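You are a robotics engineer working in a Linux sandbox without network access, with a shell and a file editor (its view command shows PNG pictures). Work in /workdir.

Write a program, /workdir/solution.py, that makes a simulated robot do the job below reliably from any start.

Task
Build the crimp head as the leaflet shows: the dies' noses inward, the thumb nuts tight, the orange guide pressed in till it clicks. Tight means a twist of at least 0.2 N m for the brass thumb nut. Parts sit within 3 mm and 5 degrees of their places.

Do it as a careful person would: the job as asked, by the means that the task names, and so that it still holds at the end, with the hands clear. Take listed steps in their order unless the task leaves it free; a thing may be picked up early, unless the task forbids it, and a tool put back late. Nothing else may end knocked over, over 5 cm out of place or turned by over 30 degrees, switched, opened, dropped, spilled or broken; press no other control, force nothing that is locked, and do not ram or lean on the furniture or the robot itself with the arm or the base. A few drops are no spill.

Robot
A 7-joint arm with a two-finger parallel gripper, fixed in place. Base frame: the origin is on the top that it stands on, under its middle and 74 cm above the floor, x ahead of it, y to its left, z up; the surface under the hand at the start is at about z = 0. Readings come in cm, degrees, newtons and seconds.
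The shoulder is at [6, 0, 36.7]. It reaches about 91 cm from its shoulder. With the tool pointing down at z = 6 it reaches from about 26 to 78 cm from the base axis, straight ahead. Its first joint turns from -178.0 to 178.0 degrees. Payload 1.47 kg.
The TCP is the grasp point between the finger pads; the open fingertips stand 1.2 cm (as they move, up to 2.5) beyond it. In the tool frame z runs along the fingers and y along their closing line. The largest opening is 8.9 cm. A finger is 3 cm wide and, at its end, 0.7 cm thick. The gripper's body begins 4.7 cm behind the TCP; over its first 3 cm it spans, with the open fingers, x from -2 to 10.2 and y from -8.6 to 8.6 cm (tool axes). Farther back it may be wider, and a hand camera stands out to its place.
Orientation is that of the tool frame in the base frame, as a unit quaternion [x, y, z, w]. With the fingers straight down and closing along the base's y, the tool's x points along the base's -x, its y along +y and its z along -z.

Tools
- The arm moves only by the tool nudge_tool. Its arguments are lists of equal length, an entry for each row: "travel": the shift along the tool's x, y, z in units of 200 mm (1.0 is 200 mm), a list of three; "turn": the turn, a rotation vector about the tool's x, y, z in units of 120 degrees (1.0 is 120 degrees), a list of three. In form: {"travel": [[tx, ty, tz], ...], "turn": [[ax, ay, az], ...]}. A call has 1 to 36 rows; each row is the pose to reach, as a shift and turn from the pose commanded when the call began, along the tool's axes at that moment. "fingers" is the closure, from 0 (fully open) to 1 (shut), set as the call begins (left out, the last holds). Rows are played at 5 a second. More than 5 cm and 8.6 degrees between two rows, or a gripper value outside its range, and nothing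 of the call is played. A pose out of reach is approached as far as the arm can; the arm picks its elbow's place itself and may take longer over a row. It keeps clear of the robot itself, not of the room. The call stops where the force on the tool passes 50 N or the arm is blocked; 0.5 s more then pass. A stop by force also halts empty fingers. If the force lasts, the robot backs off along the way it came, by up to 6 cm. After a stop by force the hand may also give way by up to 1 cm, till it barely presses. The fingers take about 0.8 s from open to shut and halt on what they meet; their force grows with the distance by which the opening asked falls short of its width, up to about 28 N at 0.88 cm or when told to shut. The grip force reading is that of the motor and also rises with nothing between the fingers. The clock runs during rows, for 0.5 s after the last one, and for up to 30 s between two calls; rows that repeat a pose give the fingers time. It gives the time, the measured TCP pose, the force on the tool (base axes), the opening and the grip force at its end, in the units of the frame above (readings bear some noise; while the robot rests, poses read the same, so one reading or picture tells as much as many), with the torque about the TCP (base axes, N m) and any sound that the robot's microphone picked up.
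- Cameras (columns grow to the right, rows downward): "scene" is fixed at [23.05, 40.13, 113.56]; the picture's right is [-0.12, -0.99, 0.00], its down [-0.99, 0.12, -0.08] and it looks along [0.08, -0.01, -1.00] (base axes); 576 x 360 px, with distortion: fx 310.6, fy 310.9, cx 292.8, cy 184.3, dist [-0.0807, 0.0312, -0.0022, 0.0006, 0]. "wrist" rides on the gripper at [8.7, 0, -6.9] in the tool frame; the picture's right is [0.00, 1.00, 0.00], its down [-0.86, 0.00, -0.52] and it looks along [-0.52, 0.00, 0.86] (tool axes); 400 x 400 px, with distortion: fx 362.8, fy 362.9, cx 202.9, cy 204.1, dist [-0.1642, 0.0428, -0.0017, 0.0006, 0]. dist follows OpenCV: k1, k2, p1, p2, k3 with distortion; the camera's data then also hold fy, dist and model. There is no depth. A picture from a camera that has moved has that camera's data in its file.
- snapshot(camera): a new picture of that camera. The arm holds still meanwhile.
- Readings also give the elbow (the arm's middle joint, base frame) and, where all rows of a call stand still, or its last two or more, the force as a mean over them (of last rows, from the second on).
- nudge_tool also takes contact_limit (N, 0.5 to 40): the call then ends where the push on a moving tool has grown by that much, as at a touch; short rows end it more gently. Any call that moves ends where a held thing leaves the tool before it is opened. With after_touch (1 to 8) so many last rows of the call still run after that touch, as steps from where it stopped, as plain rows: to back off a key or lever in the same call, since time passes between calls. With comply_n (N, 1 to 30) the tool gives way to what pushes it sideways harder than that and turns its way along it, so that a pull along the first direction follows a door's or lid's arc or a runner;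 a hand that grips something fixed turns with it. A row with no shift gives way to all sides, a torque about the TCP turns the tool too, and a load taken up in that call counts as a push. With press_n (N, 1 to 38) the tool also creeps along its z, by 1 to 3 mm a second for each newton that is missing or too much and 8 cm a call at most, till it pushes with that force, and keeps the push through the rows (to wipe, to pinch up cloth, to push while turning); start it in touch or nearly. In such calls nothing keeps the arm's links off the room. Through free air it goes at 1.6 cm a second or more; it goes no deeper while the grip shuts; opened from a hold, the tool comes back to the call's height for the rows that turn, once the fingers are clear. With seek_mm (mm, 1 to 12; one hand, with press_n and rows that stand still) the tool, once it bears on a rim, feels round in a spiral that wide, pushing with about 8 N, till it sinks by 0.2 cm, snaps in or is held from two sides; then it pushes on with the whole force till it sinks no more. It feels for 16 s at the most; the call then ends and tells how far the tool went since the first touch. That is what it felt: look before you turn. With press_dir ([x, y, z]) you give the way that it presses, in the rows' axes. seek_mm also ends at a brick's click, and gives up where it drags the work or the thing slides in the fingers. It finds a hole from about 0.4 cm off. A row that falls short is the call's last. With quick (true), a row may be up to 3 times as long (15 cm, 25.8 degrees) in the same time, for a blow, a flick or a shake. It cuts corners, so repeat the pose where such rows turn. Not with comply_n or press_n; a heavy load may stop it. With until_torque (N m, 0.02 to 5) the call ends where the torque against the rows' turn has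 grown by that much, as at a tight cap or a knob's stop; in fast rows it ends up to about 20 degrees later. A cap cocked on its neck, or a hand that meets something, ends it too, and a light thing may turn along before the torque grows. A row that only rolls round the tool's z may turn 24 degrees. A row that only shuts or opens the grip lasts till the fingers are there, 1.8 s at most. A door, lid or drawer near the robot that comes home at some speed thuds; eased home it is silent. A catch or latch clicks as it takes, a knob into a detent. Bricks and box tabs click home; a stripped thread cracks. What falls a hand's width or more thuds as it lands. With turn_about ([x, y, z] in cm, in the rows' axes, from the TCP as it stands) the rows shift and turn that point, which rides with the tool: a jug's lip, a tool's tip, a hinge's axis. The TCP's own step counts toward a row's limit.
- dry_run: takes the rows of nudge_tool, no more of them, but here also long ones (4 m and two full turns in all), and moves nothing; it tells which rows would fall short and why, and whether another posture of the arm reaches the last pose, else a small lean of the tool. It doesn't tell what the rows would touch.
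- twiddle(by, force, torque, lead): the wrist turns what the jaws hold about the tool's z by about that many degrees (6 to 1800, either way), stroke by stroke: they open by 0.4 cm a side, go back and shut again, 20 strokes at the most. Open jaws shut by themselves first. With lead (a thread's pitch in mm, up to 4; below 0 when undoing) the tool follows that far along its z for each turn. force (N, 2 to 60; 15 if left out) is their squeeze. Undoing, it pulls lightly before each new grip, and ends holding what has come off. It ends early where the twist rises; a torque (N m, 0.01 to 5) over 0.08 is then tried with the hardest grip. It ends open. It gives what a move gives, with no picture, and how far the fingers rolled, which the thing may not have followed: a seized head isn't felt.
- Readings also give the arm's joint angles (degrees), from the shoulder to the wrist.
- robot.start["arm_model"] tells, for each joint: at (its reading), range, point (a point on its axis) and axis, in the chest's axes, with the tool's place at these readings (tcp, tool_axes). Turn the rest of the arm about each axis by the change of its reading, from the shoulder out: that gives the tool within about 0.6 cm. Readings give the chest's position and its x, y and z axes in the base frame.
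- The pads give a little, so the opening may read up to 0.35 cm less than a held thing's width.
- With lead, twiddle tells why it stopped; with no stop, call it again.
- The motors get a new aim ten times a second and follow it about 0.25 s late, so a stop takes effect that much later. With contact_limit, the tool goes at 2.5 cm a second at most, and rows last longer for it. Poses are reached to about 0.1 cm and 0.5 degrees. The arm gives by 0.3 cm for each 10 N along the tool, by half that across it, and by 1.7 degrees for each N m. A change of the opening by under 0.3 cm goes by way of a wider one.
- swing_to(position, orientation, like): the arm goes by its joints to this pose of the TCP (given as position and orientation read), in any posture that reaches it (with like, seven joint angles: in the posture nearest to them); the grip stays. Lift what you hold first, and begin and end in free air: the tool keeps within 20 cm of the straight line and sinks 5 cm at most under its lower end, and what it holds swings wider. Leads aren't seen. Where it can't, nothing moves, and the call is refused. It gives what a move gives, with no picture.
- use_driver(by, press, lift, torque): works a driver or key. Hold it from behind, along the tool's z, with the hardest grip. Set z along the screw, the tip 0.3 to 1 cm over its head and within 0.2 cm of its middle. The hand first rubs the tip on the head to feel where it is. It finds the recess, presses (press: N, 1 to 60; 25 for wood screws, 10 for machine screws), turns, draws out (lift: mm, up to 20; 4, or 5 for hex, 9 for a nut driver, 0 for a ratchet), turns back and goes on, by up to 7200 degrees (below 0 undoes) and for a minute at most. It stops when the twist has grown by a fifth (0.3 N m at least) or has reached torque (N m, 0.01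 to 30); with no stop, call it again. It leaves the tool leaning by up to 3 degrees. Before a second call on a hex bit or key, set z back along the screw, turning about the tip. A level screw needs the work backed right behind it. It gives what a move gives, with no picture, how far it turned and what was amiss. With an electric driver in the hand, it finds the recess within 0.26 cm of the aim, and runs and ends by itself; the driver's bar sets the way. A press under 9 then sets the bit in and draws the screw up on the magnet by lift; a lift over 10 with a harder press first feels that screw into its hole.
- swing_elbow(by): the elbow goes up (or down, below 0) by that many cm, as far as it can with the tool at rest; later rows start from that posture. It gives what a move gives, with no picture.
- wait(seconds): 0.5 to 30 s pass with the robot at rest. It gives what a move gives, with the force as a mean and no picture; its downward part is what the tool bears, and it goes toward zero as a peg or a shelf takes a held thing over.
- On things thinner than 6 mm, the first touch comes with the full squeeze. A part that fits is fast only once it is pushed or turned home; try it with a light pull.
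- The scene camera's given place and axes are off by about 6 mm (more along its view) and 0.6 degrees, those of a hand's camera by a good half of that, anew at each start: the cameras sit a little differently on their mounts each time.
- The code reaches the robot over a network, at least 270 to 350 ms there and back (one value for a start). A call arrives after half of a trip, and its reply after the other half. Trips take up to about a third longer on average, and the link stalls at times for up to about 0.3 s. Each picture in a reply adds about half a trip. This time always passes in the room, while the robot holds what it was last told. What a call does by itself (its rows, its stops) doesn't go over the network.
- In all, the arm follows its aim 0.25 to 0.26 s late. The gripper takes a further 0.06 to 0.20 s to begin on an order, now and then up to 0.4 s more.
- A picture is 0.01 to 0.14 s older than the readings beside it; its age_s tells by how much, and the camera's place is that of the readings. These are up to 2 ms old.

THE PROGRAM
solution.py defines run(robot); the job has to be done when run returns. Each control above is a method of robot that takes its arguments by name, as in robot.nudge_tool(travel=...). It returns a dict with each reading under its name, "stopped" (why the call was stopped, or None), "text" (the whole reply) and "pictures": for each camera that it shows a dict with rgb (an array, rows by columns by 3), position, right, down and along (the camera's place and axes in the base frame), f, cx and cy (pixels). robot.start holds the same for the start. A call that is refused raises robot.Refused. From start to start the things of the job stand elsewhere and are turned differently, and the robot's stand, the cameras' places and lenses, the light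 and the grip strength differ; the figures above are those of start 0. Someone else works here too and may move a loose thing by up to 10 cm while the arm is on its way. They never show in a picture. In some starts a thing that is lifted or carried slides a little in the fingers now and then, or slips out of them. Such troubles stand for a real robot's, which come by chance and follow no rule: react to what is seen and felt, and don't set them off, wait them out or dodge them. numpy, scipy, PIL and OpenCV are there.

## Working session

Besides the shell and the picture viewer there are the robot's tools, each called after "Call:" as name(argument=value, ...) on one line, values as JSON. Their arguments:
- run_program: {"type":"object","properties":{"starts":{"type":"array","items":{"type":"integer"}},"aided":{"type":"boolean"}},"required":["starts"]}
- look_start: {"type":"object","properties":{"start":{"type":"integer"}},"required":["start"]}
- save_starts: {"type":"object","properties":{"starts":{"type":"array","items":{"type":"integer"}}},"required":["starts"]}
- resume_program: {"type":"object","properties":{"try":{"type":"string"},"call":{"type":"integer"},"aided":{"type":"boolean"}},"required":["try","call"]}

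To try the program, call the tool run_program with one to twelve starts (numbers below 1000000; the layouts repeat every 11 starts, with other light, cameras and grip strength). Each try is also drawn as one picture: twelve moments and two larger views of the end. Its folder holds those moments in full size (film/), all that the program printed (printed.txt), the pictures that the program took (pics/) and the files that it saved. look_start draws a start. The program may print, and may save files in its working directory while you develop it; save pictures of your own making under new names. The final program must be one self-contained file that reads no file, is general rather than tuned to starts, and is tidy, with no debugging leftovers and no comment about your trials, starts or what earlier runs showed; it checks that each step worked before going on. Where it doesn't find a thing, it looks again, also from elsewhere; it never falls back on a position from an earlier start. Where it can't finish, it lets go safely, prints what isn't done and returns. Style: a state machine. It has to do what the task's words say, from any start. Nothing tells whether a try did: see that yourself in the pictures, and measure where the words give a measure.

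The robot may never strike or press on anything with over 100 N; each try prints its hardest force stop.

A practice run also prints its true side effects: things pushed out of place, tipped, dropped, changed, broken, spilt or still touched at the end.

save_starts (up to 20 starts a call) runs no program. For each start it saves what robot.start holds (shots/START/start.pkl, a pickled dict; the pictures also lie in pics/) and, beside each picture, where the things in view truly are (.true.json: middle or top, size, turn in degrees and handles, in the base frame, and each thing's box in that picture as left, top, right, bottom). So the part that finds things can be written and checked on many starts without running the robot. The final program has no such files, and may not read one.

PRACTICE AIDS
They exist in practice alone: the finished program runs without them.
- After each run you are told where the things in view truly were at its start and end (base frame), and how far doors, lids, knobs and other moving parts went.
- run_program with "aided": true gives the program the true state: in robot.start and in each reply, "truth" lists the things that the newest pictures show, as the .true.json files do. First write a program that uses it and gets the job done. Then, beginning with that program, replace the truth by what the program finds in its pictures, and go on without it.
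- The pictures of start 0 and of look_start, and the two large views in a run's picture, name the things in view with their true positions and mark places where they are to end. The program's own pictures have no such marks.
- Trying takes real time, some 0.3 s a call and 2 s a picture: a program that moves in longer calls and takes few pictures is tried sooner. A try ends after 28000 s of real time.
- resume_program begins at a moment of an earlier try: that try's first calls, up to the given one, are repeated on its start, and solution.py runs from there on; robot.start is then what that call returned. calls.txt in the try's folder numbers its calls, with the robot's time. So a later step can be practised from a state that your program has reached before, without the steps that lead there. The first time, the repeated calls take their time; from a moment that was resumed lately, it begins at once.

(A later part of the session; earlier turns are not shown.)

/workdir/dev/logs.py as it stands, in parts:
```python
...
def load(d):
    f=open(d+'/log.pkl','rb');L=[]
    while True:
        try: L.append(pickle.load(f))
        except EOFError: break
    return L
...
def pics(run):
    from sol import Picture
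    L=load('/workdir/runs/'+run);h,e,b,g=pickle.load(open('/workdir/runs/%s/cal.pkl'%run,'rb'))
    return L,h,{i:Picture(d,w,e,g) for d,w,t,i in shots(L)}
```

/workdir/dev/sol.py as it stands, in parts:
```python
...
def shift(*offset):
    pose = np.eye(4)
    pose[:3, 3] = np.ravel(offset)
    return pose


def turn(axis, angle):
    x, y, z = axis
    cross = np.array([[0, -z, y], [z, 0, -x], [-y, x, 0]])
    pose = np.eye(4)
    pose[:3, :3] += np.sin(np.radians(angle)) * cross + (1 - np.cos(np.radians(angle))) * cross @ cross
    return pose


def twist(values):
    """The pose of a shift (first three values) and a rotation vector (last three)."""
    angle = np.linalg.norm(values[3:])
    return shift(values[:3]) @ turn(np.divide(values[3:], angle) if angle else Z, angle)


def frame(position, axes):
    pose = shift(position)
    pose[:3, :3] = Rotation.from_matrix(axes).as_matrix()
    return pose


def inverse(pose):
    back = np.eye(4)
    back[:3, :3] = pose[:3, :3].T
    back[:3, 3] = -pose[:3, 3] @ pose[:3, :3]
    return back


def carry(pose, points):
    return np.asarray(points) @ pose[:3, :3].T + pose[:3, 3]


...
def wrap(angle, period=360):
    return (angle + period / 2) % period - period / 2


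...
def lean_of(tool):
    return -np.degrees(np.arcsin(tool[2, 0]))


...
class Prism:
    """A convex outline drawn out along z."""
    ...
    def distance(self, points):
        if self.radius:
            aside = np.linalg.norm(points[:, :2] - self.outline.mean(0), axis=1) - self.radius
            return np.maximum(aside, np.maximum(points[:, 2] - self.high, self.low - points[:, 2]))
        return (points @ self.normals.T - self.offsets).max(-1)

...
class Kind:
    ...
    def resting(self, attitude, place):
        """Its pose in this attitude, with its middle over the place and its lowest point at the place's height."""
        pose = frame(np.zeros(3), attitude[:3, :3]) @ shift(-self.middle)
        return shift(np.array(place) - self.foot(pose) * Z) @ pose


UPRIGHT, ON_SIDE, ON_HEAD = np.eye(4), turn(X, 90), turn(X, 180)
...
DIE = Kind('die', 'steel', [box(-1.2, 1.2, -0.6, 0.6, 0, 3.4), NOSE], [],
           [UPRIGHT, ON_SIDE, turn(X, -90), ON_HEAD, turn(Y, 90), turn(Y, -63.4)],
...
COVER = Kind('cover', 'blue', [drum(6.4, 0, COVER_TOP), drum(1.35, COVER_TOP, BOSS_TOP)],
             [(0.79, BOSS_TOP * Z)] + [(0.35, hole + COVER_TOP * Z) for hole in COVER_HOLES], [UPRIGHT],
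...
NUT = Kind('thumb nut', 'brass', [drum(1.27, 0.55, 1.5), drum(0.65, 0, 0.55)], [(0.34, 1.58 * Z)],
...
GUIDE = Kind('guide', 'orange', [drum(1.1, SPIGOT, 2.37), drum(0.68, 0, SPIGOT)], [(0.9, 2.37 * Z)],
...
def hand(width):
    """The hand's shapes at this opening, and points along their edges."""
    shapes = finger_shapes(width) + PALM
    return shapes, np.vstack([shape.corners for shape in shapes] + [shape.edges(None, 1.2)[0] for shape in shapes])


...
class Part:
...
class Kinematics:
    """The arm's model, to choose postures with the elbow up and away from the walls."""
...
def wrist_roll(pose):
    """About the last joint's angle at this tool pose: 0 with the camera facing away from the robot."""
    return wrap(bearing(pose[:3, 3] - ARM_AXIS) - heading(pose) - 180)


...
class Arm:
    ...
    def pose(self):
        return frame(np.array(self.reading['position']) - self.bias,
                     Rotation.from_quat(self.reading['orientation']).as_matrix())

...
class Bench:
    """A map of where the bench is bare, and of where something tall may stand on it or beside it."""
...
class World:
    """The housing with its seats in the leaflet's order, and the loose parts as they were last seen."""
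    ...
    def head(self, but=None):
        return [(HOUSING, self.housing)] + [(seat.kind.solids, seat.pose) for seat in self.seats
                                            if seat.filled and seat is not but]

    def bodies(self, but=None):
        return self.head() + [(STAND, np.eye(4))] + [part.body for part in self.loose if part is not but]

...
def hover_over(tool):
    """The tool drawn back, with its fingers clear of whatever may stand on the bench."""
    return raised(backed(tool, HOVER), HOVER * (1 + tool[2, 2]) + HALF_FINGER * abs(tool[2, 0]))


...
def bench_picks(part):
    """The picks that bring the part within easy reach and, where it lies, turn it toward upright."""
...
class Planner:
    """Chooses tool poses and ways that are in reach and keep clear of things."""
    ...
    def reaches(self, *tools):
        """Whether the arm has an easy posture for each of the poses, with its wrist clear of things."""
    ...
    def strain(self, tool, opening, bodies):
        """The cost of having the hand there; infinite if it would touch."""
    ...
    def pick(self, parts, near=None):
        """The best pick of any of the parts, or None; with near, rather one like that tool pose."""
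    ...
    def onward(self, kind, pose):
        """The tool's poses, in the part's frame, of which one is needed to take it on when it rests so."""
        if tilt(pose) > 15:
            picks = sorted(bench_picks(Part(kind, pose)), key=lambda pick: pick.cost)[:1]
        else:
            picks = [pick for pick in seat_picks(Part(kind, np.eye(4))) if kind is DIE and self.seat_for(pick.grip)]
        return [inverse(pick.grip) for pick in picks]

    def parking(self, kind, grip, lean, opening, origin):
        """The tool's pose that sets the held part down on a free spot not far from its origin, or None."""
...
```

View /workdir/view/a.png

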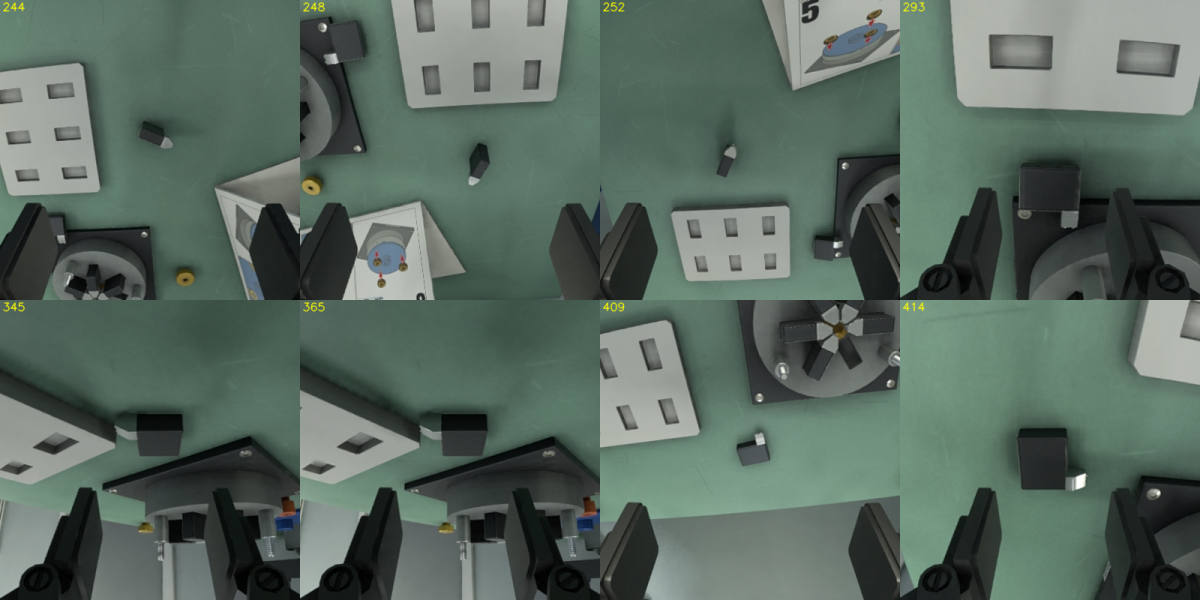

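```bash
cd /workdir/dev; cat > state.py <<'E'
from logs import *
from sol import *
np.set_printoptions(precision=1,suppress=True,linewidth=200)
NAMES={'bush':BUSH,'die':DIE,'cover':COVER,'nut':NUT,'guide':GUIDE}
def kind_of(t): return next((v for k,v in NAMES.items() if k in t['name']),None) if 'size' in t and t['size'][0]<13 and 'drawer' not in t['name'] else None
def setup(run):
    L,h,P=pics(run);W=World(h)
    ks=[k for k in P if k>12][:7];seen={}
    for k in ks:
        for t in L[k][2]['truth']:
            if kind_of(t): seen[tuple(np.round(t['centre']))]=t
    W.loose=[Part(kind_of(t),kind_of(t).resting(turn(Z,t['yaw']),np.r_[t['centre'][:2],h[2,3]]),.8) for t in seen.values()]
    B=Bench([P[k] for k in ks],h,W.head()+[q.body for q in W.loose])
    return L,P,W,Planner(Kinematics(L[0][2]),W,B)
def tool_of(r): return frame(r['position'],Rotation.from_quat(r['orientation']).as_matrix())
def leaflet_gap(L):
    t=next((t for n,k,r in L for t in r.get('truth',[]) if t['name']=='leaflet'),None)
    if t is None: return None
    F=shift(*t['centre'][:2],0)@turn(Z,t['yaw'])@turn(Z,90)@turn(X,90)
    tent=Prism([(-9.65,0),(9.65,0),(0,26.5)],-21,21);out=[];cur=tool_of(L[0][2]);w=8.9
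    for i,(n,k,r) in enumerate(L):
        if 'position' not in r: continue
        ps=[tool_of(r)]
        if n=='nudge_tool' and not r['stopped']: ps+=[cur@twist(np.r_[np.array(a)*20,np.array(b)*120]) for a,b in zip(k['travel'],k['turn'])][::2]
        out.append((round(min(tent.distance(carry(inverse(F)@p,hand(round(r['width']))[1])).min() for p in ps),1),i));cur=ps[0]
    return sorted(out)[:3]
E
python - <<'E'
from state import *
import glob
for run in sorted(glob.glob('../runs/01[45]_start*')): print(run[8:],leaflet_gap(load(run)),end='; ')
L,P,W,pl=setup('015_start112')
W.loose=[p for p in W.loose if p.kind not in(DIE,BUSH)]
part=Part(DIE,DIE.resting(turn(Z,40)@ON_SIDE,np.array([56.4,1,W.level])),.8)
for pk in [min((p for p in bench_picks(part) if p.width==w and p.end_lean==p.lean and abs(wrap(p.yaw-y))<46),key=lambda p:p.cost,default=None) for w in (3.4,) for y in (0,90,180,270)]:
    if pk:
        t=pl.parking(DIE,pk.grip,0,pk.opening,part.middle);q=Part(DIE,t@pk.grip,.8);n=pl.pick([q])
        on=q.pose@pl.onward(DIE,q.pose)[0]
        print('\n',t[:3,3],wrist_roll(t),'next',n.lean,n.end_lean,wrist_roll(n.tool),n.cost,'onward',wrist_roll(on),lean_of(on),pl.strain(on,5,W.bodies()),pl.reaches(on),pl.reaches(hover_over(on)))
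E
```

```text
014_start100 [(np.float64(4.1), 15), (np.float64(6.2), 13), (np.float64(6.3), 17)]; 014_start101 [(np.float64(1.8), 0), (np.float64(2.9), 1), (np.float64(2.9), 28)]; 014_start102 [(np.float64(6.8), 15), (np.float64(7.9), 13), (np.float64(9.3), 17)]; 014_start103 [(np.float64(-0.8), 655), (np.float64(-0.8), 656), (np.float64(-0.7), 654)]; 014_start104 [(np.float64(5.5), 13), (np.float64(6.3), 15), (np.float64(9.4), 6)]; 014_start105 [(np.float64(3.4), 394), (np.float64(3.4), 395), (np.float64(3.4), 396)]; 014_start106 [(np.float64(4.2), 150), (np.float64(4.2), 151), (np.float64(4.2), 152)]; 014_start107 [(np.float64(-3.7), 136), (np.float64(-3.7), 138), (np.float64(-3.5), 139)]; 014_start108 [(np.float64(4.1), 40), (np.float64(4.1), 41), (np.float64(4.1), 42)]; 014_start109 [(np.float64(3.0), 143), (np.float64(3.0), 144), (np.float64(3.0), 145)]; 014_start11 [(np.float64(9.0), 203), (np.float64(9.0), 204), (np.float64(9.2), 202)]; 015_start110 [(np.float64(16.6), 8), (np.float64(18.3), 13), (np.float64(19.1), 15)]; 015_start111 [(np.float64(-1.8), 171), (np.float64(2.1), 104), (np.float64(2.4), 77)]; 015_start112 [(np.float64(-0.1), 277), (np.float64(2.7), 435), (np.float64(2.8), 28)]; 015_start113 [(np.float64(6.8), 15), (np.float64(6.8), 452), (np.float64(6.8), 477)]; 
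 [52.9 19.6  2.6] 105.65298616709708 next 30 -60 14.713049022238096 6.048306424999162 onward 14.713049022238067 29.999999999999993 0.14830642499915128 True True

 [59.1 -2.4  2.6] -79.3635190145927 next 30 -60 9.816052518324113 6.062181011924865 onward 9.816052518324113 29.999999999999986 0.162181011924854 True True
```

```bash
cd /workdir; ls; wc -l src/*.py dev/*.py dev/*.sh; cat src/a_base.py
```

```text
dev
pics
runs
shots
solution.py
src
start0
view
   287 src/a_base.py
   285 src/b_picture.py
   252 src/c_parts.py
   215 src/d_arm.py
    39 src/e_bench.py
   303 src/f_plan.py
   414 src/g_job.py
    54 dev/ba.py
     7 dev/ed.py
    15 dev/ex1.py
    33 dev/ex2.py
    18 dev/ex3.py
    79 dev/ex4.py
    25 dev/ex5.py
    22 dev/ex6.py
     7 dev/geo.py
    20 dev/kin.py
    38 dev/lib0.py
    72 dev/lib1.py
    39 dev/logs.py
    10 dev/mont.py
    14 dev/prep.py
    18 dev/rec.py
    25 dev/rect.py
    41 dev/rect2.py
    17 dev/rs.py
     7 dev/show.py
  1795 dev/sol.py
    30 dev/spill.py
    26 dev/state.py
    13 dev/t1.py
    28 dev/t10.py
    10 dev/t11.py
    10 dev/t2.py
     8 dev/t3.py
     9 dev/t4.py
     9 dev/t5.py
    16 dev/t6.py
    19 dev/t7.py
    12 dev/t8.py
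    30 dev/t9.py
    31 dev/t_col.py
    27 dev/t_det.py
    60 dev/t_dim.py
    26 dev/t_hand.py
    10 dev/t_out.py
    31 dev/t_plan.py
     8 dev/t_scene.py
    32 dev/t_sur.py
    59 dev/trace.py
     3 dev/build.sh
     5 dev/sum.sh
  4663 total
"""Builds the crimp head in the leaflet's order: bush, dies, cover, thumb nuts, guide.

Lengths are in cm and angles in degrees. A pose is a 4 x 4 matrix. A part's own frame has its
origin in the middle of its foot and z up; a die's nose points along its -x.
"""
from collections import Counter
from dataclasses import dataclass, replace
from enum import Enum, auto
from functools import cached_property, lru_cache
from itertools import product

import cv2
import numpy as np
from scipy import ndimage
from scipy.spatial.transform import Rotation

# ---------------------------------------------------------------------------------- poses

X, Y, Z = np.eye(3)


def shift(*offset):
    pose = np.eye(4)
    pose[:3, 3] = np.ravel(offset)
    return pose


def turn(axis, angle):
    x, y, z = axis
    cross = np.array([[0, -z, y], [z, 0, -x], [-y, x, 0]])
    pose = np.eye(4)
    pose[:3, :3] += np.sin(np.radians(angle)) * cross + (1 - np.cos(np.radians(angle))) * cross @ cross
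    return pose


def twist(values):
    """The pose of a shift (first three values) and a rotation vector (last three)."""
    angle = np.linalg.norm(values[3:])
    return shift(values[:3]) @ turn(np.divide(values[3:], angle) if angle else Z, angle)


def frame(position, axes):
    pose = shift(position)
    pose[:3, :3] = Rotation.from_matrix(axes).as_matrix()
    return pose


def inverse(pose):
    back = np.eye(4)
    back[:3, :3] = pose[:3, :3].T
    back[:3, 3] = -pose[:3, 3] @ pose[:3, :3]
    return back


def carry(pose, points):
    return np.asarray(points) @ pose[:3, :3].T + pose[:3, 3]


def rotation_vector(pose):
    return Rotation.from_matrix(pose[:3, :3]).as_rotvec(degrees=True)


def wrap(angle, period=360):
    return (angle + period / 2) % period - period / 2


def bearing(vector):
    return np.degrees(np.arctan2(vector[1], vector[0]))


def heading(pose):
    """The turn about the vertical, read from the pose's y axis, which a lean leaves level."""
    return wrap(bearing(pose[:3, 1]) - 90)


def tilt(pose):
    return np.degrees(np.arccos(np.clip(pose[2, 2], -1, 1)))


def lean_of(tool):
    return -np.degrees(np.arcsin(tool[2, 0]))


def spoke(angle):
    angle = np.radians(angle)
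    return np.stack([np.cos(angle), np.sin(angle), np.zeros_like(angle)], -1)


def gap(a, b):
    """The level distance between two poses."""
    return np.linalg.norm(a[:2, 3] - b[:2, 3])


def angle_between(a, b):
    return np.linalg.norm(rotation_vector(inverse(a) @ b))


def raised(pose, by):
    return shift(0, 0, by) @ pose


def backed(tool, by):
    return tool @ shift(0, 0, -by)


def pointing_down(yaw, lean=0.0):
    """The tool's attitude with its camera on the side opposite to yaw; a positive lean lowers the camera."""
    return turn(Z, yaw) @ turn(Y, 180 - lean)


# ---------------------------------------------------------------------------------- shapes

class Prism:
    """A convex outline drawn out along z."""

    def __init__(self, outline, low, high, radius=None):
        self.outline = np.array(outline, float)
        self.low, self.high, self.radius = low, high, radius
        sides = np.roll(self.outline, -1, 0) - self.outline
        normals = np.c_[sides[:, 1], -sides[:, 0], np.zeros(len(sides))]
        normals /= np.linalg.norm(normals, axis=1)[:, None]
        self.normals = np.vstack([normals, Z, -Z])
        self.offsets = np.r_[(normals[:, :2] * self.outline).sum(1), high, -low]
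        self.corners = np.vstack([np.c_[self.outline, np.full(len(sides), z)] for z in (low, high)])

    def distance(self, points):
        if self.radius:
            aside = np.linalg.norm(points[:, :2] - self.outline.mean(0), axis=1) - self.radius
            return np.maximum(aside, np.maximum(points[:, 2] - self.high, self.low - points[:, 2]))
        return (points @ self.normals.T - self.offsets).max(-1)

    def hides(self, points, eye, margin):
        """Which points the prism, grown by margin, hides from the eye."""
        outside = points @ self.normals.T - self.offsets - margin
        rate = (eye - points) @ self.normals.T
        cut = -outside / np.where(abs(rate) < 1e-9, 1e-9, rate)
        return np.where(rate < 0, cut, 0).max(1).clip(0) < np.where(rate >= 0, cut, 1).min(1).clip(None, 1)

    def edges(self, eye, spacing):
        """Points on the edges and, for a drum, on its outline as the eye sees it, with their tangents."""
        lines, points, tangents = [], [], []
        if self.radius:
            middle = self.corners.mean(0) * [1, 1, 0]
            for height in (self.low, self.high):
                rim, along = circle(self.radius, middle + height * Z, spacing)
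                points.append(rim)
                tangents.append(along)
            away = max(np.linalg.norm((eye - middle)[:2]), self.radius)
            grazing = bearing(eye - middle) + np.degrees(np.arccos(self.radius / away)) * np.array([-1, 1])
            lines = [(foot + self.low * Z, foot + self.high * Z) for foot in middle + self.radius * spoke(grazing)]
        else:
            below, above = np.split(self.corners, 2)
            lines = [*zip(below, above), *zip(below, np.roll(below, 1, 0)), *zip(above, np.roll(above, 1, 0))]
        for first, last in lines:
            length = np.linalg.norm(last - first)
            count = max(1, round(length / spacing))
            points.append(first + (np.arange(count)[:, None] + 0.5) / count * (last - first))
            tangents.append(np.tile((last - first) / length, (count, 1)))
        return np.vstack(points), np.vstack(tangents)


def circle(radius, centre, spacing):
    """Points on a level circle, and their tangents."""
    angles = np.linspace(0, 360, int(np.clip(2 * np.pi * radius / spacing, 16, 90)), endpoint=False)
    return centre + radius * spoke(angles), spoke(angles + 90)


def box(x0, x1, y0, y1, low, high):
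    return Prism([(x0, y0), (x1, y0), (x1, y1), (x0, y1)], low, high)


def drum(radius, low, high, centre=(0, 0)):
    return Prism(radius * spoke(np.arange(0, 360, 11.25))[:, :2] + centre, low, high, radius)


# The housing, in a frame on the bench under its middle with x along a slot.
DECK = 3.33
POCKET_FLOOR = 2.2
SLOT_INNER, SLOT_OUTER, SLOT_HALF_WIDTH = 1.55, 4.285, 0.67
BORE_RADIUS, DECK_RADIUS = 1.05, 6.4
SHOULDER, STUD_TOP = 5.7, 7.22
STUDS = 5.2 * spoke(np.array([30.0, 150.0, 270.0]))
SLOT_ANGLES = np.arange(0.0, 360.0, 60.0)
HOUSING = ([box(-7.5, 7.5, -7.5, 7.5, 0, 0.6), drum(DECK_RADIUS, 0.6, DECK)]
           + [drum(0.55, DECK, SHOULDER, stud[:2]) for stud in STUDS]
           + [drum(0.3, SHOULDER, STUD_TOP, stud[:2]) for stud in STUDS])


@dataclass(eq=False)
class Kind:
    """A sort of loose part."""
    name: str
    colour: str
    solids: list
    rings: list             # (radius, centre) of the round edges on its upper faces
    rests: list             # the attitudes in which it can lie
    width: float            # between the pads
    hold: tuple             # where the fingertips go when it is taken to its seat
    waists: tuple           # the heights at which it can be held when it is only moved or turned over
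    symmetry: float = 0     # after how many degrees about z it looks the same; 0 if it is round

    @cached_property
    def corners(self):
        return np.vstack([solid.corners for solid in self.solids])

    @cached_property
    def middle(self):
        return (self.corners.min(0) + self.corners.max(0)) / 2

    @cached_property
    def radius(self):
        return np.linalg.norm(self.corners - self.middle, axis=1).max()

    def foot(self, pose):
        """The height of its lowest point."""
        return carry(pose, self.corners)[:, 2].min()

    def resting(self, attitude, place):
        """Its pose in this attitude, with its middle over the place and its lowest point at the place's height."""
        pose = frame(np.zeros(3), attitude[:3, :3]) @ shift(-self.middle)
        return shift(np.array(place) - self.foot(pose) * Z) @ pose


UPRIGHT, ON_SIDE, ON_HEAD = np.eye(4), turn(X, 90), turn(X, 180)
NOSE = Prism([(-1.2, -0.6), (-1.2, 0.6), (-1.65, 0.6), (-2.4, 0.2), (-2.4, -0.2), (-1.65, -0.6)], 2.4, 3.4)
BUSH_TOP, COVER_TOP, BOSS_TOP, SPIGOT = 2.26, 0.6, 2.18, 0.97
COVER_HOLES = 5.2 * spoke(np.array([90.0, 210.0, 330.0]))
BUSH = Kind('bush', 'brass', [drum(0.98, 0, BUSH_TOP)], [(0.59, BUSH_TOP * Z)], [UPRIGHT, ON_SIDE],
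            width=2.0, hold=(0, 0, 1.35), waists=(1.15, 0.6, 1.7))
DIE = Kind('die', 'steel', [box(-1.2, 1.2, -0.6, 0.6, 0, 3.4), NOSE], [],
           [UPRIGHT, ON_SIDE, turn(X, -90), ON_HEAD, turn(Y, 90), turn(Y, -63.4)],
           width=1.2, hold=(0.45, 0, 2.12), waists=(1.8, 1.1, 2.5), symmetry=360)
COVER = Kind('cover', 'blue', [drum(6.4, 0, COVER_TOP), drum(1.35, COVER_TOP, BOSS_TOP)],
             [(0.79, BOSS_TOP * Z)] + [(0.35, hole + COVER_TOP * Z) for hole in COVER_HOLES], [UPRIGHT],
             width=2.8, hold=(0, 0, 0.8), waists=(1.6,), symmetry=120)
NUT = Kind('thumb nut', 'brass', [drum(1.27, 0.55, 1.5), drum(0.65, 0, 0.55)], [(0.34, 1.58 * Z)],
           [UPRIGHT, ON_SIDE, ON_HEAD, turn(X, 41)], width=2.5, hold=(0, 0, 0.35), waists=(1.05, 0.8, 1.3))
GUIDE = Kind('guide', 'orange', [drum(1.1, SPIGOT, 2.37), drum(0.68, 0, SPIGOT)], [(0.9, 2.37 * Z)],
             [UPRIGHT, ON_SIDE, ON_HEAD, turn(X, 67)], width=2.2, hold=(0, 0, 1.2), waists=(1.65, 1.3, 2.0))
KINDS = [BUSH, DIE, COVER, NUT, GUIDE]

# The robot's own stand and camera pole, in the base frame.
STAND = [box(-14, 14.3, -13.5, 21.3, 6.5, 10.3), drum(11.0, 0, 6.5), drum(4.8, 10, 120, (-10, 17)),
         drum(7.0, 10, 45, (6, 0))]
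ARM_AXIS = np.array([6.0, 0.0, 0.0])

# The gripper, in the tool frame.
OPEN = 8.89
CAMERA_MOUNT = shift(8.665, 0, -6.925) @ turn(Y, -31.1) @ turn(Z, 90)
PALM = [box(-2, 2, -6.2, 6.2, -7.7, -4.7), box(-3.8, 3.8, -6.2, 6.2, -15, -7.7), box(-5, 5, -5, 5, -30, -15),
        box(2, 7, -1, 1, -14, -7.5), box(7, 12, -2, 2, -12, -6)]
HALF_FINGER = 1.5


def fingertip(width):
    """How far beyond the TCP the fingers end: their links swing forward as they close."""
    return np.sqrt(5.5 ** 2 - (width / 2 - 0.89) ** 2) - 3.0


def finger_shapes(width):
    tip, pad = fingertip(width), width / 2
    steps = [(1.5, 0.0, 0.68, 3.8, 0.0), (1.0, 0.6, 1.35, 3.8, 1.15), (1.6, 0.0, 2.0, 5.0, 3.6),
             (1.6, 0.0, 3.6, 7.5, 5.0)]
    return [box(-half, half, *sorted([side * (pad + inner), side * (pad + outer)]), tip - far, tip - near)
            for side in (-1, 1) for half, inner, outer, far, near in steps]


@lru_cache
def hand(width):
    """The hand's shapes at this opening, and points along their edges."""
    shapes = finger_shapes(width) + PALM
    return shapes, np.vstack([shape.corners for shape in shapes] + [shape.edges(None, 1.2)[0] for shape in shapes])


def clearance(shapes, points, pose, bodies):
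    """About the least distance from the shapes, which the points outline, to the bodies (pairs of solids and pose)."""
    least = 9.0
    for solids, place in bodies:
        local = carry(inverse(place) @ pose, points)
        for solid in solids:
            distance = solid.distance(local).min()
            if distance < 5:
                corners = carry(inverse(pose) @ place, solid.corners)
                least = min(least, distance, *(shape.distance(corners).min() for shape in shapes))
    return least
```

```bash
cd /workdir; cat src/f_plan.py
```

```text
@dataclass(eq=False)
class Seat:
    """A part's place in the head. rim is how far above its home a part on its way down first touches."""
    kind: Kind
    pose: np.ndarray
    rim: float
    filled: bool = False


class World:
    """The housing with its seats in the leaflet's order, and the loose parts as they were last seen."""

    def __init__(self, housing):
        self.housing, self.level = housing, housing[2, 3]
        self.loose = []
        pocket, deck = DECK - POCKET_FLOOR, SHOULDER + COVER_TOP
        self.seats = [Seat(BUSH, housing @ shift(0, 0, POCKET_FLOOR), pocket),
                      *(Seat(DIE, housing @ turn(Z, angle) @ shift(2.95, 0, POCKET_FLOOR), pocket)
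                        for angle in SLOT_ANGLES),
                      Seat(COVER, housing @ turn(Z, 60) @ shift(0, 0, SHOULDER), STUD_TOP - SHOULDER),
                      *(Seat(NUT, housing @ shift(stud + deck * Z), STUD_TOP - deck) for stud in STUDS),
                      Seat(GUIDE, housing @ shift(0, 0, SHOULDER + BOSS_TOP - SPIGOT), SPIGOT)]

    @property
    def open_seats(self):
        """The empty seats of the step that is next."""
        empty = [seat for seat in self.seats if not seat.filled]
        return [seat for seat in empty if seat.kind is empty[0].kind]

    def head(self, but=None):
        return [(HOUSING, self.housing)] + [(seat.kind.solids, seat.pose) for seat in self.seats
                                            if seat.filled and seat is not but]

    def bodies(self, but=None):
        return self.head() + [(STAND, np.eye(4))] + [part.body for part in self.loose if part is not but]

    def free_room(self, points):
        """The level distance from each point to the nearest body."""
        return np.min([solid.distance(carry(inverse(place), points) * [1, 1, 0] + solid.low * Z)
                       for solids, place in [(HOUSING[:1], self.housing), (STAND, np.eye(4))] for solid in solids]
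                      + [np.linalg.norm((points - part.middle)[:, :2], axis=1) - 0.8 * part.kind.radius
                         for part in self.loose], axis=0)

    def update(self, pictures, centre, reach, any_rest=True):
        """Replaces what is known of the parts near the centre by what the pictures show."""
        centre = np.r_[centre[:2], self.level]
        found = read_bench(pictures, centre, reach, self.head(), any_rest)

        def outdated(part):
            views = [picture for picture in pictures if support(picture, part, self.head())[1] > 0.9]
            return (any(part.near(other.middle, 1.7) for other in found)
                    or part.near(centre, reach) and views and settle_on_level(views, part, self.head())[1] < 0.45)
        self.loose = found + [part for part in self.loose if not outdated(part)]


# ---------------------------------------------------------------------------------- planning

LIFT, HOVER = 4.2, 3.5
LEANS, STEEP = range(-60, 36, 5), -40


@dataclass(eq=False)
class Pick:
    """A way to take a part: to its seat, or to a better place on the bench, where the tool then has end_lean."""
    part: Part
    yaw: float
    lean: float
    tips: np.ndarray
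    width: float
    end_lean: float
    cost: float = 0.0
    spare: float = 1.4
    seat: Seat = None

    @cached_property
    def tool(self):
        return backed(shift(self.tips) @ pointing_down(self.yaw, self.lean), fingertip(self.width))

    @property
    def grip(self):
        """The part's pose in the tool frame."""
        return inverse(self.tool) @ self.part.pose

    @property
    def opening(self):
        return self.width + self.spare

    @property
    def hover(self):
        return hover_over(self.tool)


def hover_over(tool):
    """The tool drawn back, with its fingers clear of whatever may stand on the bench."""
    return raised(backed(tool, HOVER), HOVER * (1 + tool[2, 2]) + HALF_FINGER * abs(tool[2, 0]))


def pinches(part):
    """The tool's yaws at which the pads can lie on the part, each with the width and the points to hold it by."""
    kind, (along, across, up) = part.kind, part.pose[:3, :3].T
    waists = np.outer(kind.waists, Z)
    if kind is DIE:
        ways = [(across, kind.width, [*waists, (0.5, 0, 1.8), (-0.7, 0, 2.5)]), (along, 3.6, [(-0.6, 0, 2.7)]),
                (up, 3.4, [(0, 0, 1.7), (0.6, 0, 1.7), (-0.6, 0, 1.7)])]
    elif abs(up[2]) < 0.98:
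        ways = [(np.cross(up, Z), kind.width, waists)]
    else:
        ways = [(spoke(bearing(part.middle - ARM_AXIS) + angle), kind.width, waists) for angle in range(0, 180, 15)]
    return [(bearing(closing) + side, width, carry(part.pose, points))
            for closing, width, points in ways if abs(closing[2]) < 0.2 for side in (-90, 90)]


def seat_picks(part):
    """The picks with which the part can go straight to its seat."""
    kind = part.kind
    return [Pick(part, yaw, lean, carry(part.pose, kind.hold) + HALF_FINGER * abs(np.sin(np.radians(lean))) * Z,
                 width, lean, abs(lean) / 15)
            for yaw, width, _ in pinches(part) if part.upright and width == kind.width
            for lean in (range(-25, 26, 5) if kind is COVER else [0])]


def bench_picks(part):
    """The picks that bring the part within easy reach and, where it lies, turn it toward upright."""
    kind, turning = part.kind, 5 * round(min(tilt(part.pose), 90) / 5)
    picks = []
    for (yaw, width, waists), change in product(pinches(part) if kind is not COVER else [], {0, -turning, turning}):
        after = kind.resting(pointing_down(yaw, change) @ inverse(pointing_down(yaw)) @ part.pose, np.zeros(3))
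        if tilt(after) > tilt(part.pose) - abs(change) + 8:
            continue
        before, later = waists[:, 2] - kind.foot(part.pose), carry(after @ inverse(part.pose), waists)[:, 2]
        for lean, skim in product(LEANS, (0.15, 0.8)):
            if lean > STEEP and lean + change in LEANS:
                index, aside, depth, bite = pad_place([before - skim, later + 0.25], [lean, lean + change])
                tips = waists[index] + carry(pointing_down(yaw, lean), (-aside, 0, depth))
                cost = 2 + 5 * (0.8 - bite) + abs(lean) / 40 + tilt(after) / 10 + (width != kind.width) / 2 + skim
                picks += [Pick(part, yaw, lean, tips, width, lean + change, cost)] * (bite > 0.15)
    return picks


def pad_place(heights, leans):
    """Which of some points of a part can lie best on the pads, at these heights and leans, with the fingers off the bench.

    Gives its index, its offset across the pad, its depth behind the tip, and its distance from the pad's nearest edge.
    """
    asides = np.arange(-1.2, 1.3, 0.1)
    depths = np.min([(height[:, None] - HALF_FINGER * abs(np.sin(lean)) + asides * np.sin(lean)) / np.cos(lean)
                     for height, lean in zip(heights, np.radians(leans))], axis=0).clip(None, 0.8)
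    bites = np.minimum(depths, HALF_FINGER - abs(asides))
    merits = bites - 0.01 * abs(asides) - 0.1 * (np.arange(len(bites)) > 0)[:, None]
    index, column = np.unravel_index(merits.argmax(), merits.shape)
    return index, asides[column], depths[index, column], float(bites[index, column])


class Planner:
    """Chooses tool poses and ways that are in reach and keep clear of things."""

    def __init__(self, kinematics, world, bench):
        self.kinematics, self.world, self.bench = kinematics, world, bench
        self.failed = []

    def reaches(self, *tools):
        """Whether the arm has an easy posture for each of the poses, with its wrist clear of things."""
        for tool in tools:
            joints = self.kinematics.posture(tool)
            if joints is None:
                return False
            wrist = self.kinematics.forward(joints)[1][5]
            around = circle(8, wrist - 4 * Z, 2)[0]
            if wrist[2] < 16 and (wrist[2] < self.world.level + 7.4 or self.bench.at(self.bench.hazard, around).max() > 0.2
                                  or clearance([], around, np.eye(4), self.world.head()) < 1
                                  or gap(shift(wrist), self.world.housing) < 8):
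                return False
        return True

    def awkwardness(self, tool):
        sideways = tool[:3, 2] @ spoke(bearing(tool[:3, 3] - ARM_AXIS) + 90)
        roll = abs(wrist_roll(tool))
        return (9 * self.bench.danger(tool) + (roll / 180) ** 2 + 9 * ramp(roll, 155, 180) + 4 * sideways ** 2
                + ramp(wrist_reach(tool), 28, 12) ** 2)

    def strain(self, tool, opening, bodies):
        """The cost of having the hand there; infinite if it would touch."""
        shapes, points = hand(round(opening, 1))
        room = clearance(shapes, points, tool, bodies)
        points = carry(tool, points)
        low = points[points[:, 2] < self.world.level + Bench.LOW_THINGS]
        if room < 0.15 or points[:, 2].min() < self.world.level - 0.25:
            return np.inf
        return (self.awkwardness(tool) + 4 * max(0, 1 - room) ** 2
                + 8 * self.bench.at(self.bench.cluttered, low).sum() / (len(low) + 10))

    def pick(self, parts, near=None):
        """The best pick of any of the parts, or None; with near, rather one like that tool pose."""
        best = None
        for source in (seat_picks, bench_picks):
            picks = [pick for part in parts for pick in source(part)]
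            picks += [replace(pick, spare=0.7, cost=pick.cost + 1) for pick in picks]
            for pick in picks:
                pick.cost += 8 * max(0, 0.68 - pick.part.match)
                pick.cost += sum(2 for tool in self.failed if gap(tool, pick.tool) < 3 and angle_between(tool, pick.tool) < 25)
                pick.cost += 0 if near is None else min(angle_between(near, pick.tool) / 20, 1)
            for pick in sorted(picks, key=lambda pick: pick.cost):
                bound = best.cost if best else np.inf
                if pick.cost < bound:
                    pick.cost += self.strain(pick.tool, pick.opening, self.world.bodies(but=pick.part))
                if pick.cost < bound and self.reaches(pick.tool, pick.hover, raised(pick.tool, LIFT + 0.5)):
                    if source is seat_picks:
                        pick.seat = self.seat_for(pick.grip)
                    if source is bench_picks or pick.seat:
                        best = pick
        return best

    def seat_for(self, grip):
        """The open seat that the part in this grip should go to: first those that only one grip can fill."""
        outward = spoke(bearing(self.world.housing[:3, 3] - ARM_AXIS))
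        homes = [(seat, self.home(seat, grip)) for seat in self.world.open_seats]
        homes = [(self.awkwardness(home) - abs(seat.pose[:3, 0] @ outward), seat) for seat, home in homes if home is not None]
        return min(homes, key=lambda option: option[0])[1] if homes else None

    def home(self, seat, grip):
        """The tool's pose when the part in this grip is home in the seat, or None."""
        homes = [seat.pose @ turn(Z, angle) @ inverse(grip) for angle in range(0, 360, seat.kind.symmetry or 15)]
        if seat.kind is NUT:
            homes = [min(homes, key=lambda home: abs(wrist_roll(home) + 90))]
        return next((home for home in sorted(homes, key=self.awkwardness)
                     if abs(wrist_roll(home)) < 155 and self.reaches(home)), None)

    def onward(self, kind, pose):
        """The tool's poses, in the part's frame, of which one is needed to take it on when it rests so."""
        if tilt(pose) > 15:
            picks = sorted(bench_picks(Part(kind, pose)), key=lambda pick: pick.cost)[:1]
        else:
            picks = [pick for pick in seat_picks(Part(kind, np.eye(4))) if kind is DIE and self.seat_for(pick.grip)]
        return [inverse(pick.grip) for pick in picks]

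    def parking(self, kind, grip, lean, opening, origin):
        """The tool's pose that sets the held part down on a free spot not far from its origin, or None."""
        spots, bodies = self.bench.spots, self.world.bodies()
        free = np.minimum(self.world.free_room(spots), self.bench.at(self.bench.room, spots)) - kind.radius
        middle, slack = (57, 7) if lean < STEEP else (46, 17)
        costs = (4 * ramp(free, 4.5, 0) ** 2 + np.linalg.norm(spots - origin, axis=1) / 40
                 + np.maximum(0, abs(reach_of(spots) - middle) - slack) * (0.05 if kind is COVER else 1)
                 + 2 * sum((np.linalg.norm(spots[:, :2] - tool[:2, 3], axis=1) < 4 for tool in self.failed), 0))
        onward = self.onward(kind, kind.resting(pointing_down(0, lean) @ grip, np.zeros(3)))
        best, least = None, np.inf
        for index in [index for index in np.argsort(costs) if free[index] > 0][:150]:
            for roll in (0, 20, -20, 50, -50, 80, -80, 105, -105):
                if costs[index] + (roll / 180) ** 2 < least:
                    pose = kind.resting(pointing_down(bearing(spots[index] - ARM_AXIS) + 180 - roll, lean) @ grip, spots[index])
                    tool = pose @ inverse(grip)
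                    cost = costs[index] + self.strain(raised(tool, 0.2), opening, bodies)
                    if cost < least:
                        cost += min(9, min((self.strain(pose @ way, opening, bodies) for way in onward), default=0))
                    if cost < least and self.reaches(tool, hover_over(tool)):
                        best, least = tool, cost
        return best

    def detour(self, kind, start, goal):
        """The spot by way of which a part is carried over bare bench as far as may be."""
        spots = self.bench.spots
        spots = np.vstack([spots[abs(reach_of(spots) - 46) < 20], (start + goal) / 2])
        costs = 0
        for end in (start, goal):
            points = (end + np.linspace(0, 1, 16)[:, None, None] * (spots - end)).reshape(-1, 3)
            risks = (1 + 6 * ramp(self.bench.at(self.bench.room, points), 5, 0)
                     + 3 * ramp(self.world.free_room(points) - kind.radius, 2, -1)
                     + 6 * ramp(np.linalg.norm((points - self.world.housing[:3, 3])[:, :2], axis=1), 11, 8))
            costs += risks.reshape(16, -1).mean(0) * np.linalg.norm((spots - end)[:, :2], axis=1)
        return spots[costs.argmin()]

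    def route(self, kind, grip, start, goal):
        """Tool poses that lift the held part, and carry it just over all things to above the goal."""
        shapes, points = hand(round(kind.width, 1))
        bodies = self.world.bodies()
        start, goal = (raised(tool, max(0, self.world.level + LIFT - kind.foot(tool @ grip))) for tool in (start, goal))
        first, last = (tool @ turn(Y, lean_of(tool)) if lean_of(tool) < STEEP else tool for tool in (start, goal))
        corners = np.array([first[:3, 3], self.detour(kind, first[:3, 3], last[:3, 3]), last[:3, 3]])
        marks = np.r_[0, np.cumsum(np.linalg.norm(np.diff(corners[:, :2], axis=0), axis=1) + 1e-3)]
        over = line(first, last, 2.0 * (gap(first, last) + 1e-3) / marks[2] if marks[2] > 3 else 2.0)
        for pose, mark in zip(over, np.linspace(0, marks[2], len(over) + 1)[1:]):
            pose[:2, 3] = [np.interp(mark, marks, corners[:, axis]) for axis in (0, 1)]
        poses = line(start, first, 2.0) + over + line(last, goal, 2.0)

        def rise_needed(tool):
            return next((rise for rise in np.arange(0, 12, 0.75)
                         if clearance(kind.solids, kind.corners, raised(tool, rise) @ grip, bodies) > 0.7
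                         and clearance(shapes, points, raised(tool, rise), bodies) > 0.7), 0)
        heights = ndimage.maximum_filter1d([tool[2, 3] + rise_needed(tool) for tool in poses], 3)
        return [raised(tool, height - tool[2, 3]) for tool, height in zip(poses, heights)]

    def views(self, target, distance, count):
        """Tool poses from which the wrist camera sees the target from different sides."""
        outward = bearing(target - ARM_AXIS) + 180
        options = [aimed_at(target, distance, outward + roll, pitch)
                   for roll in range(-150, 151, 30) for pitch in (55, 70, 85, 100)]
        bodies, chosen = self.world.bodies(), []
        for view in sorted(options, key=lambda view: self.strain(view, OPEN, bodies) + 2 * (1 + view[2, 2])):
            if (len(chosen) < count and all(abs(wrap(heading(view) - heading(other))) > 80 for other in chosen)
                    and self.strain(view, OPEN, bodies) < 6 and self.reaches(view)):
                chosen.append(view)
        return chosen
```

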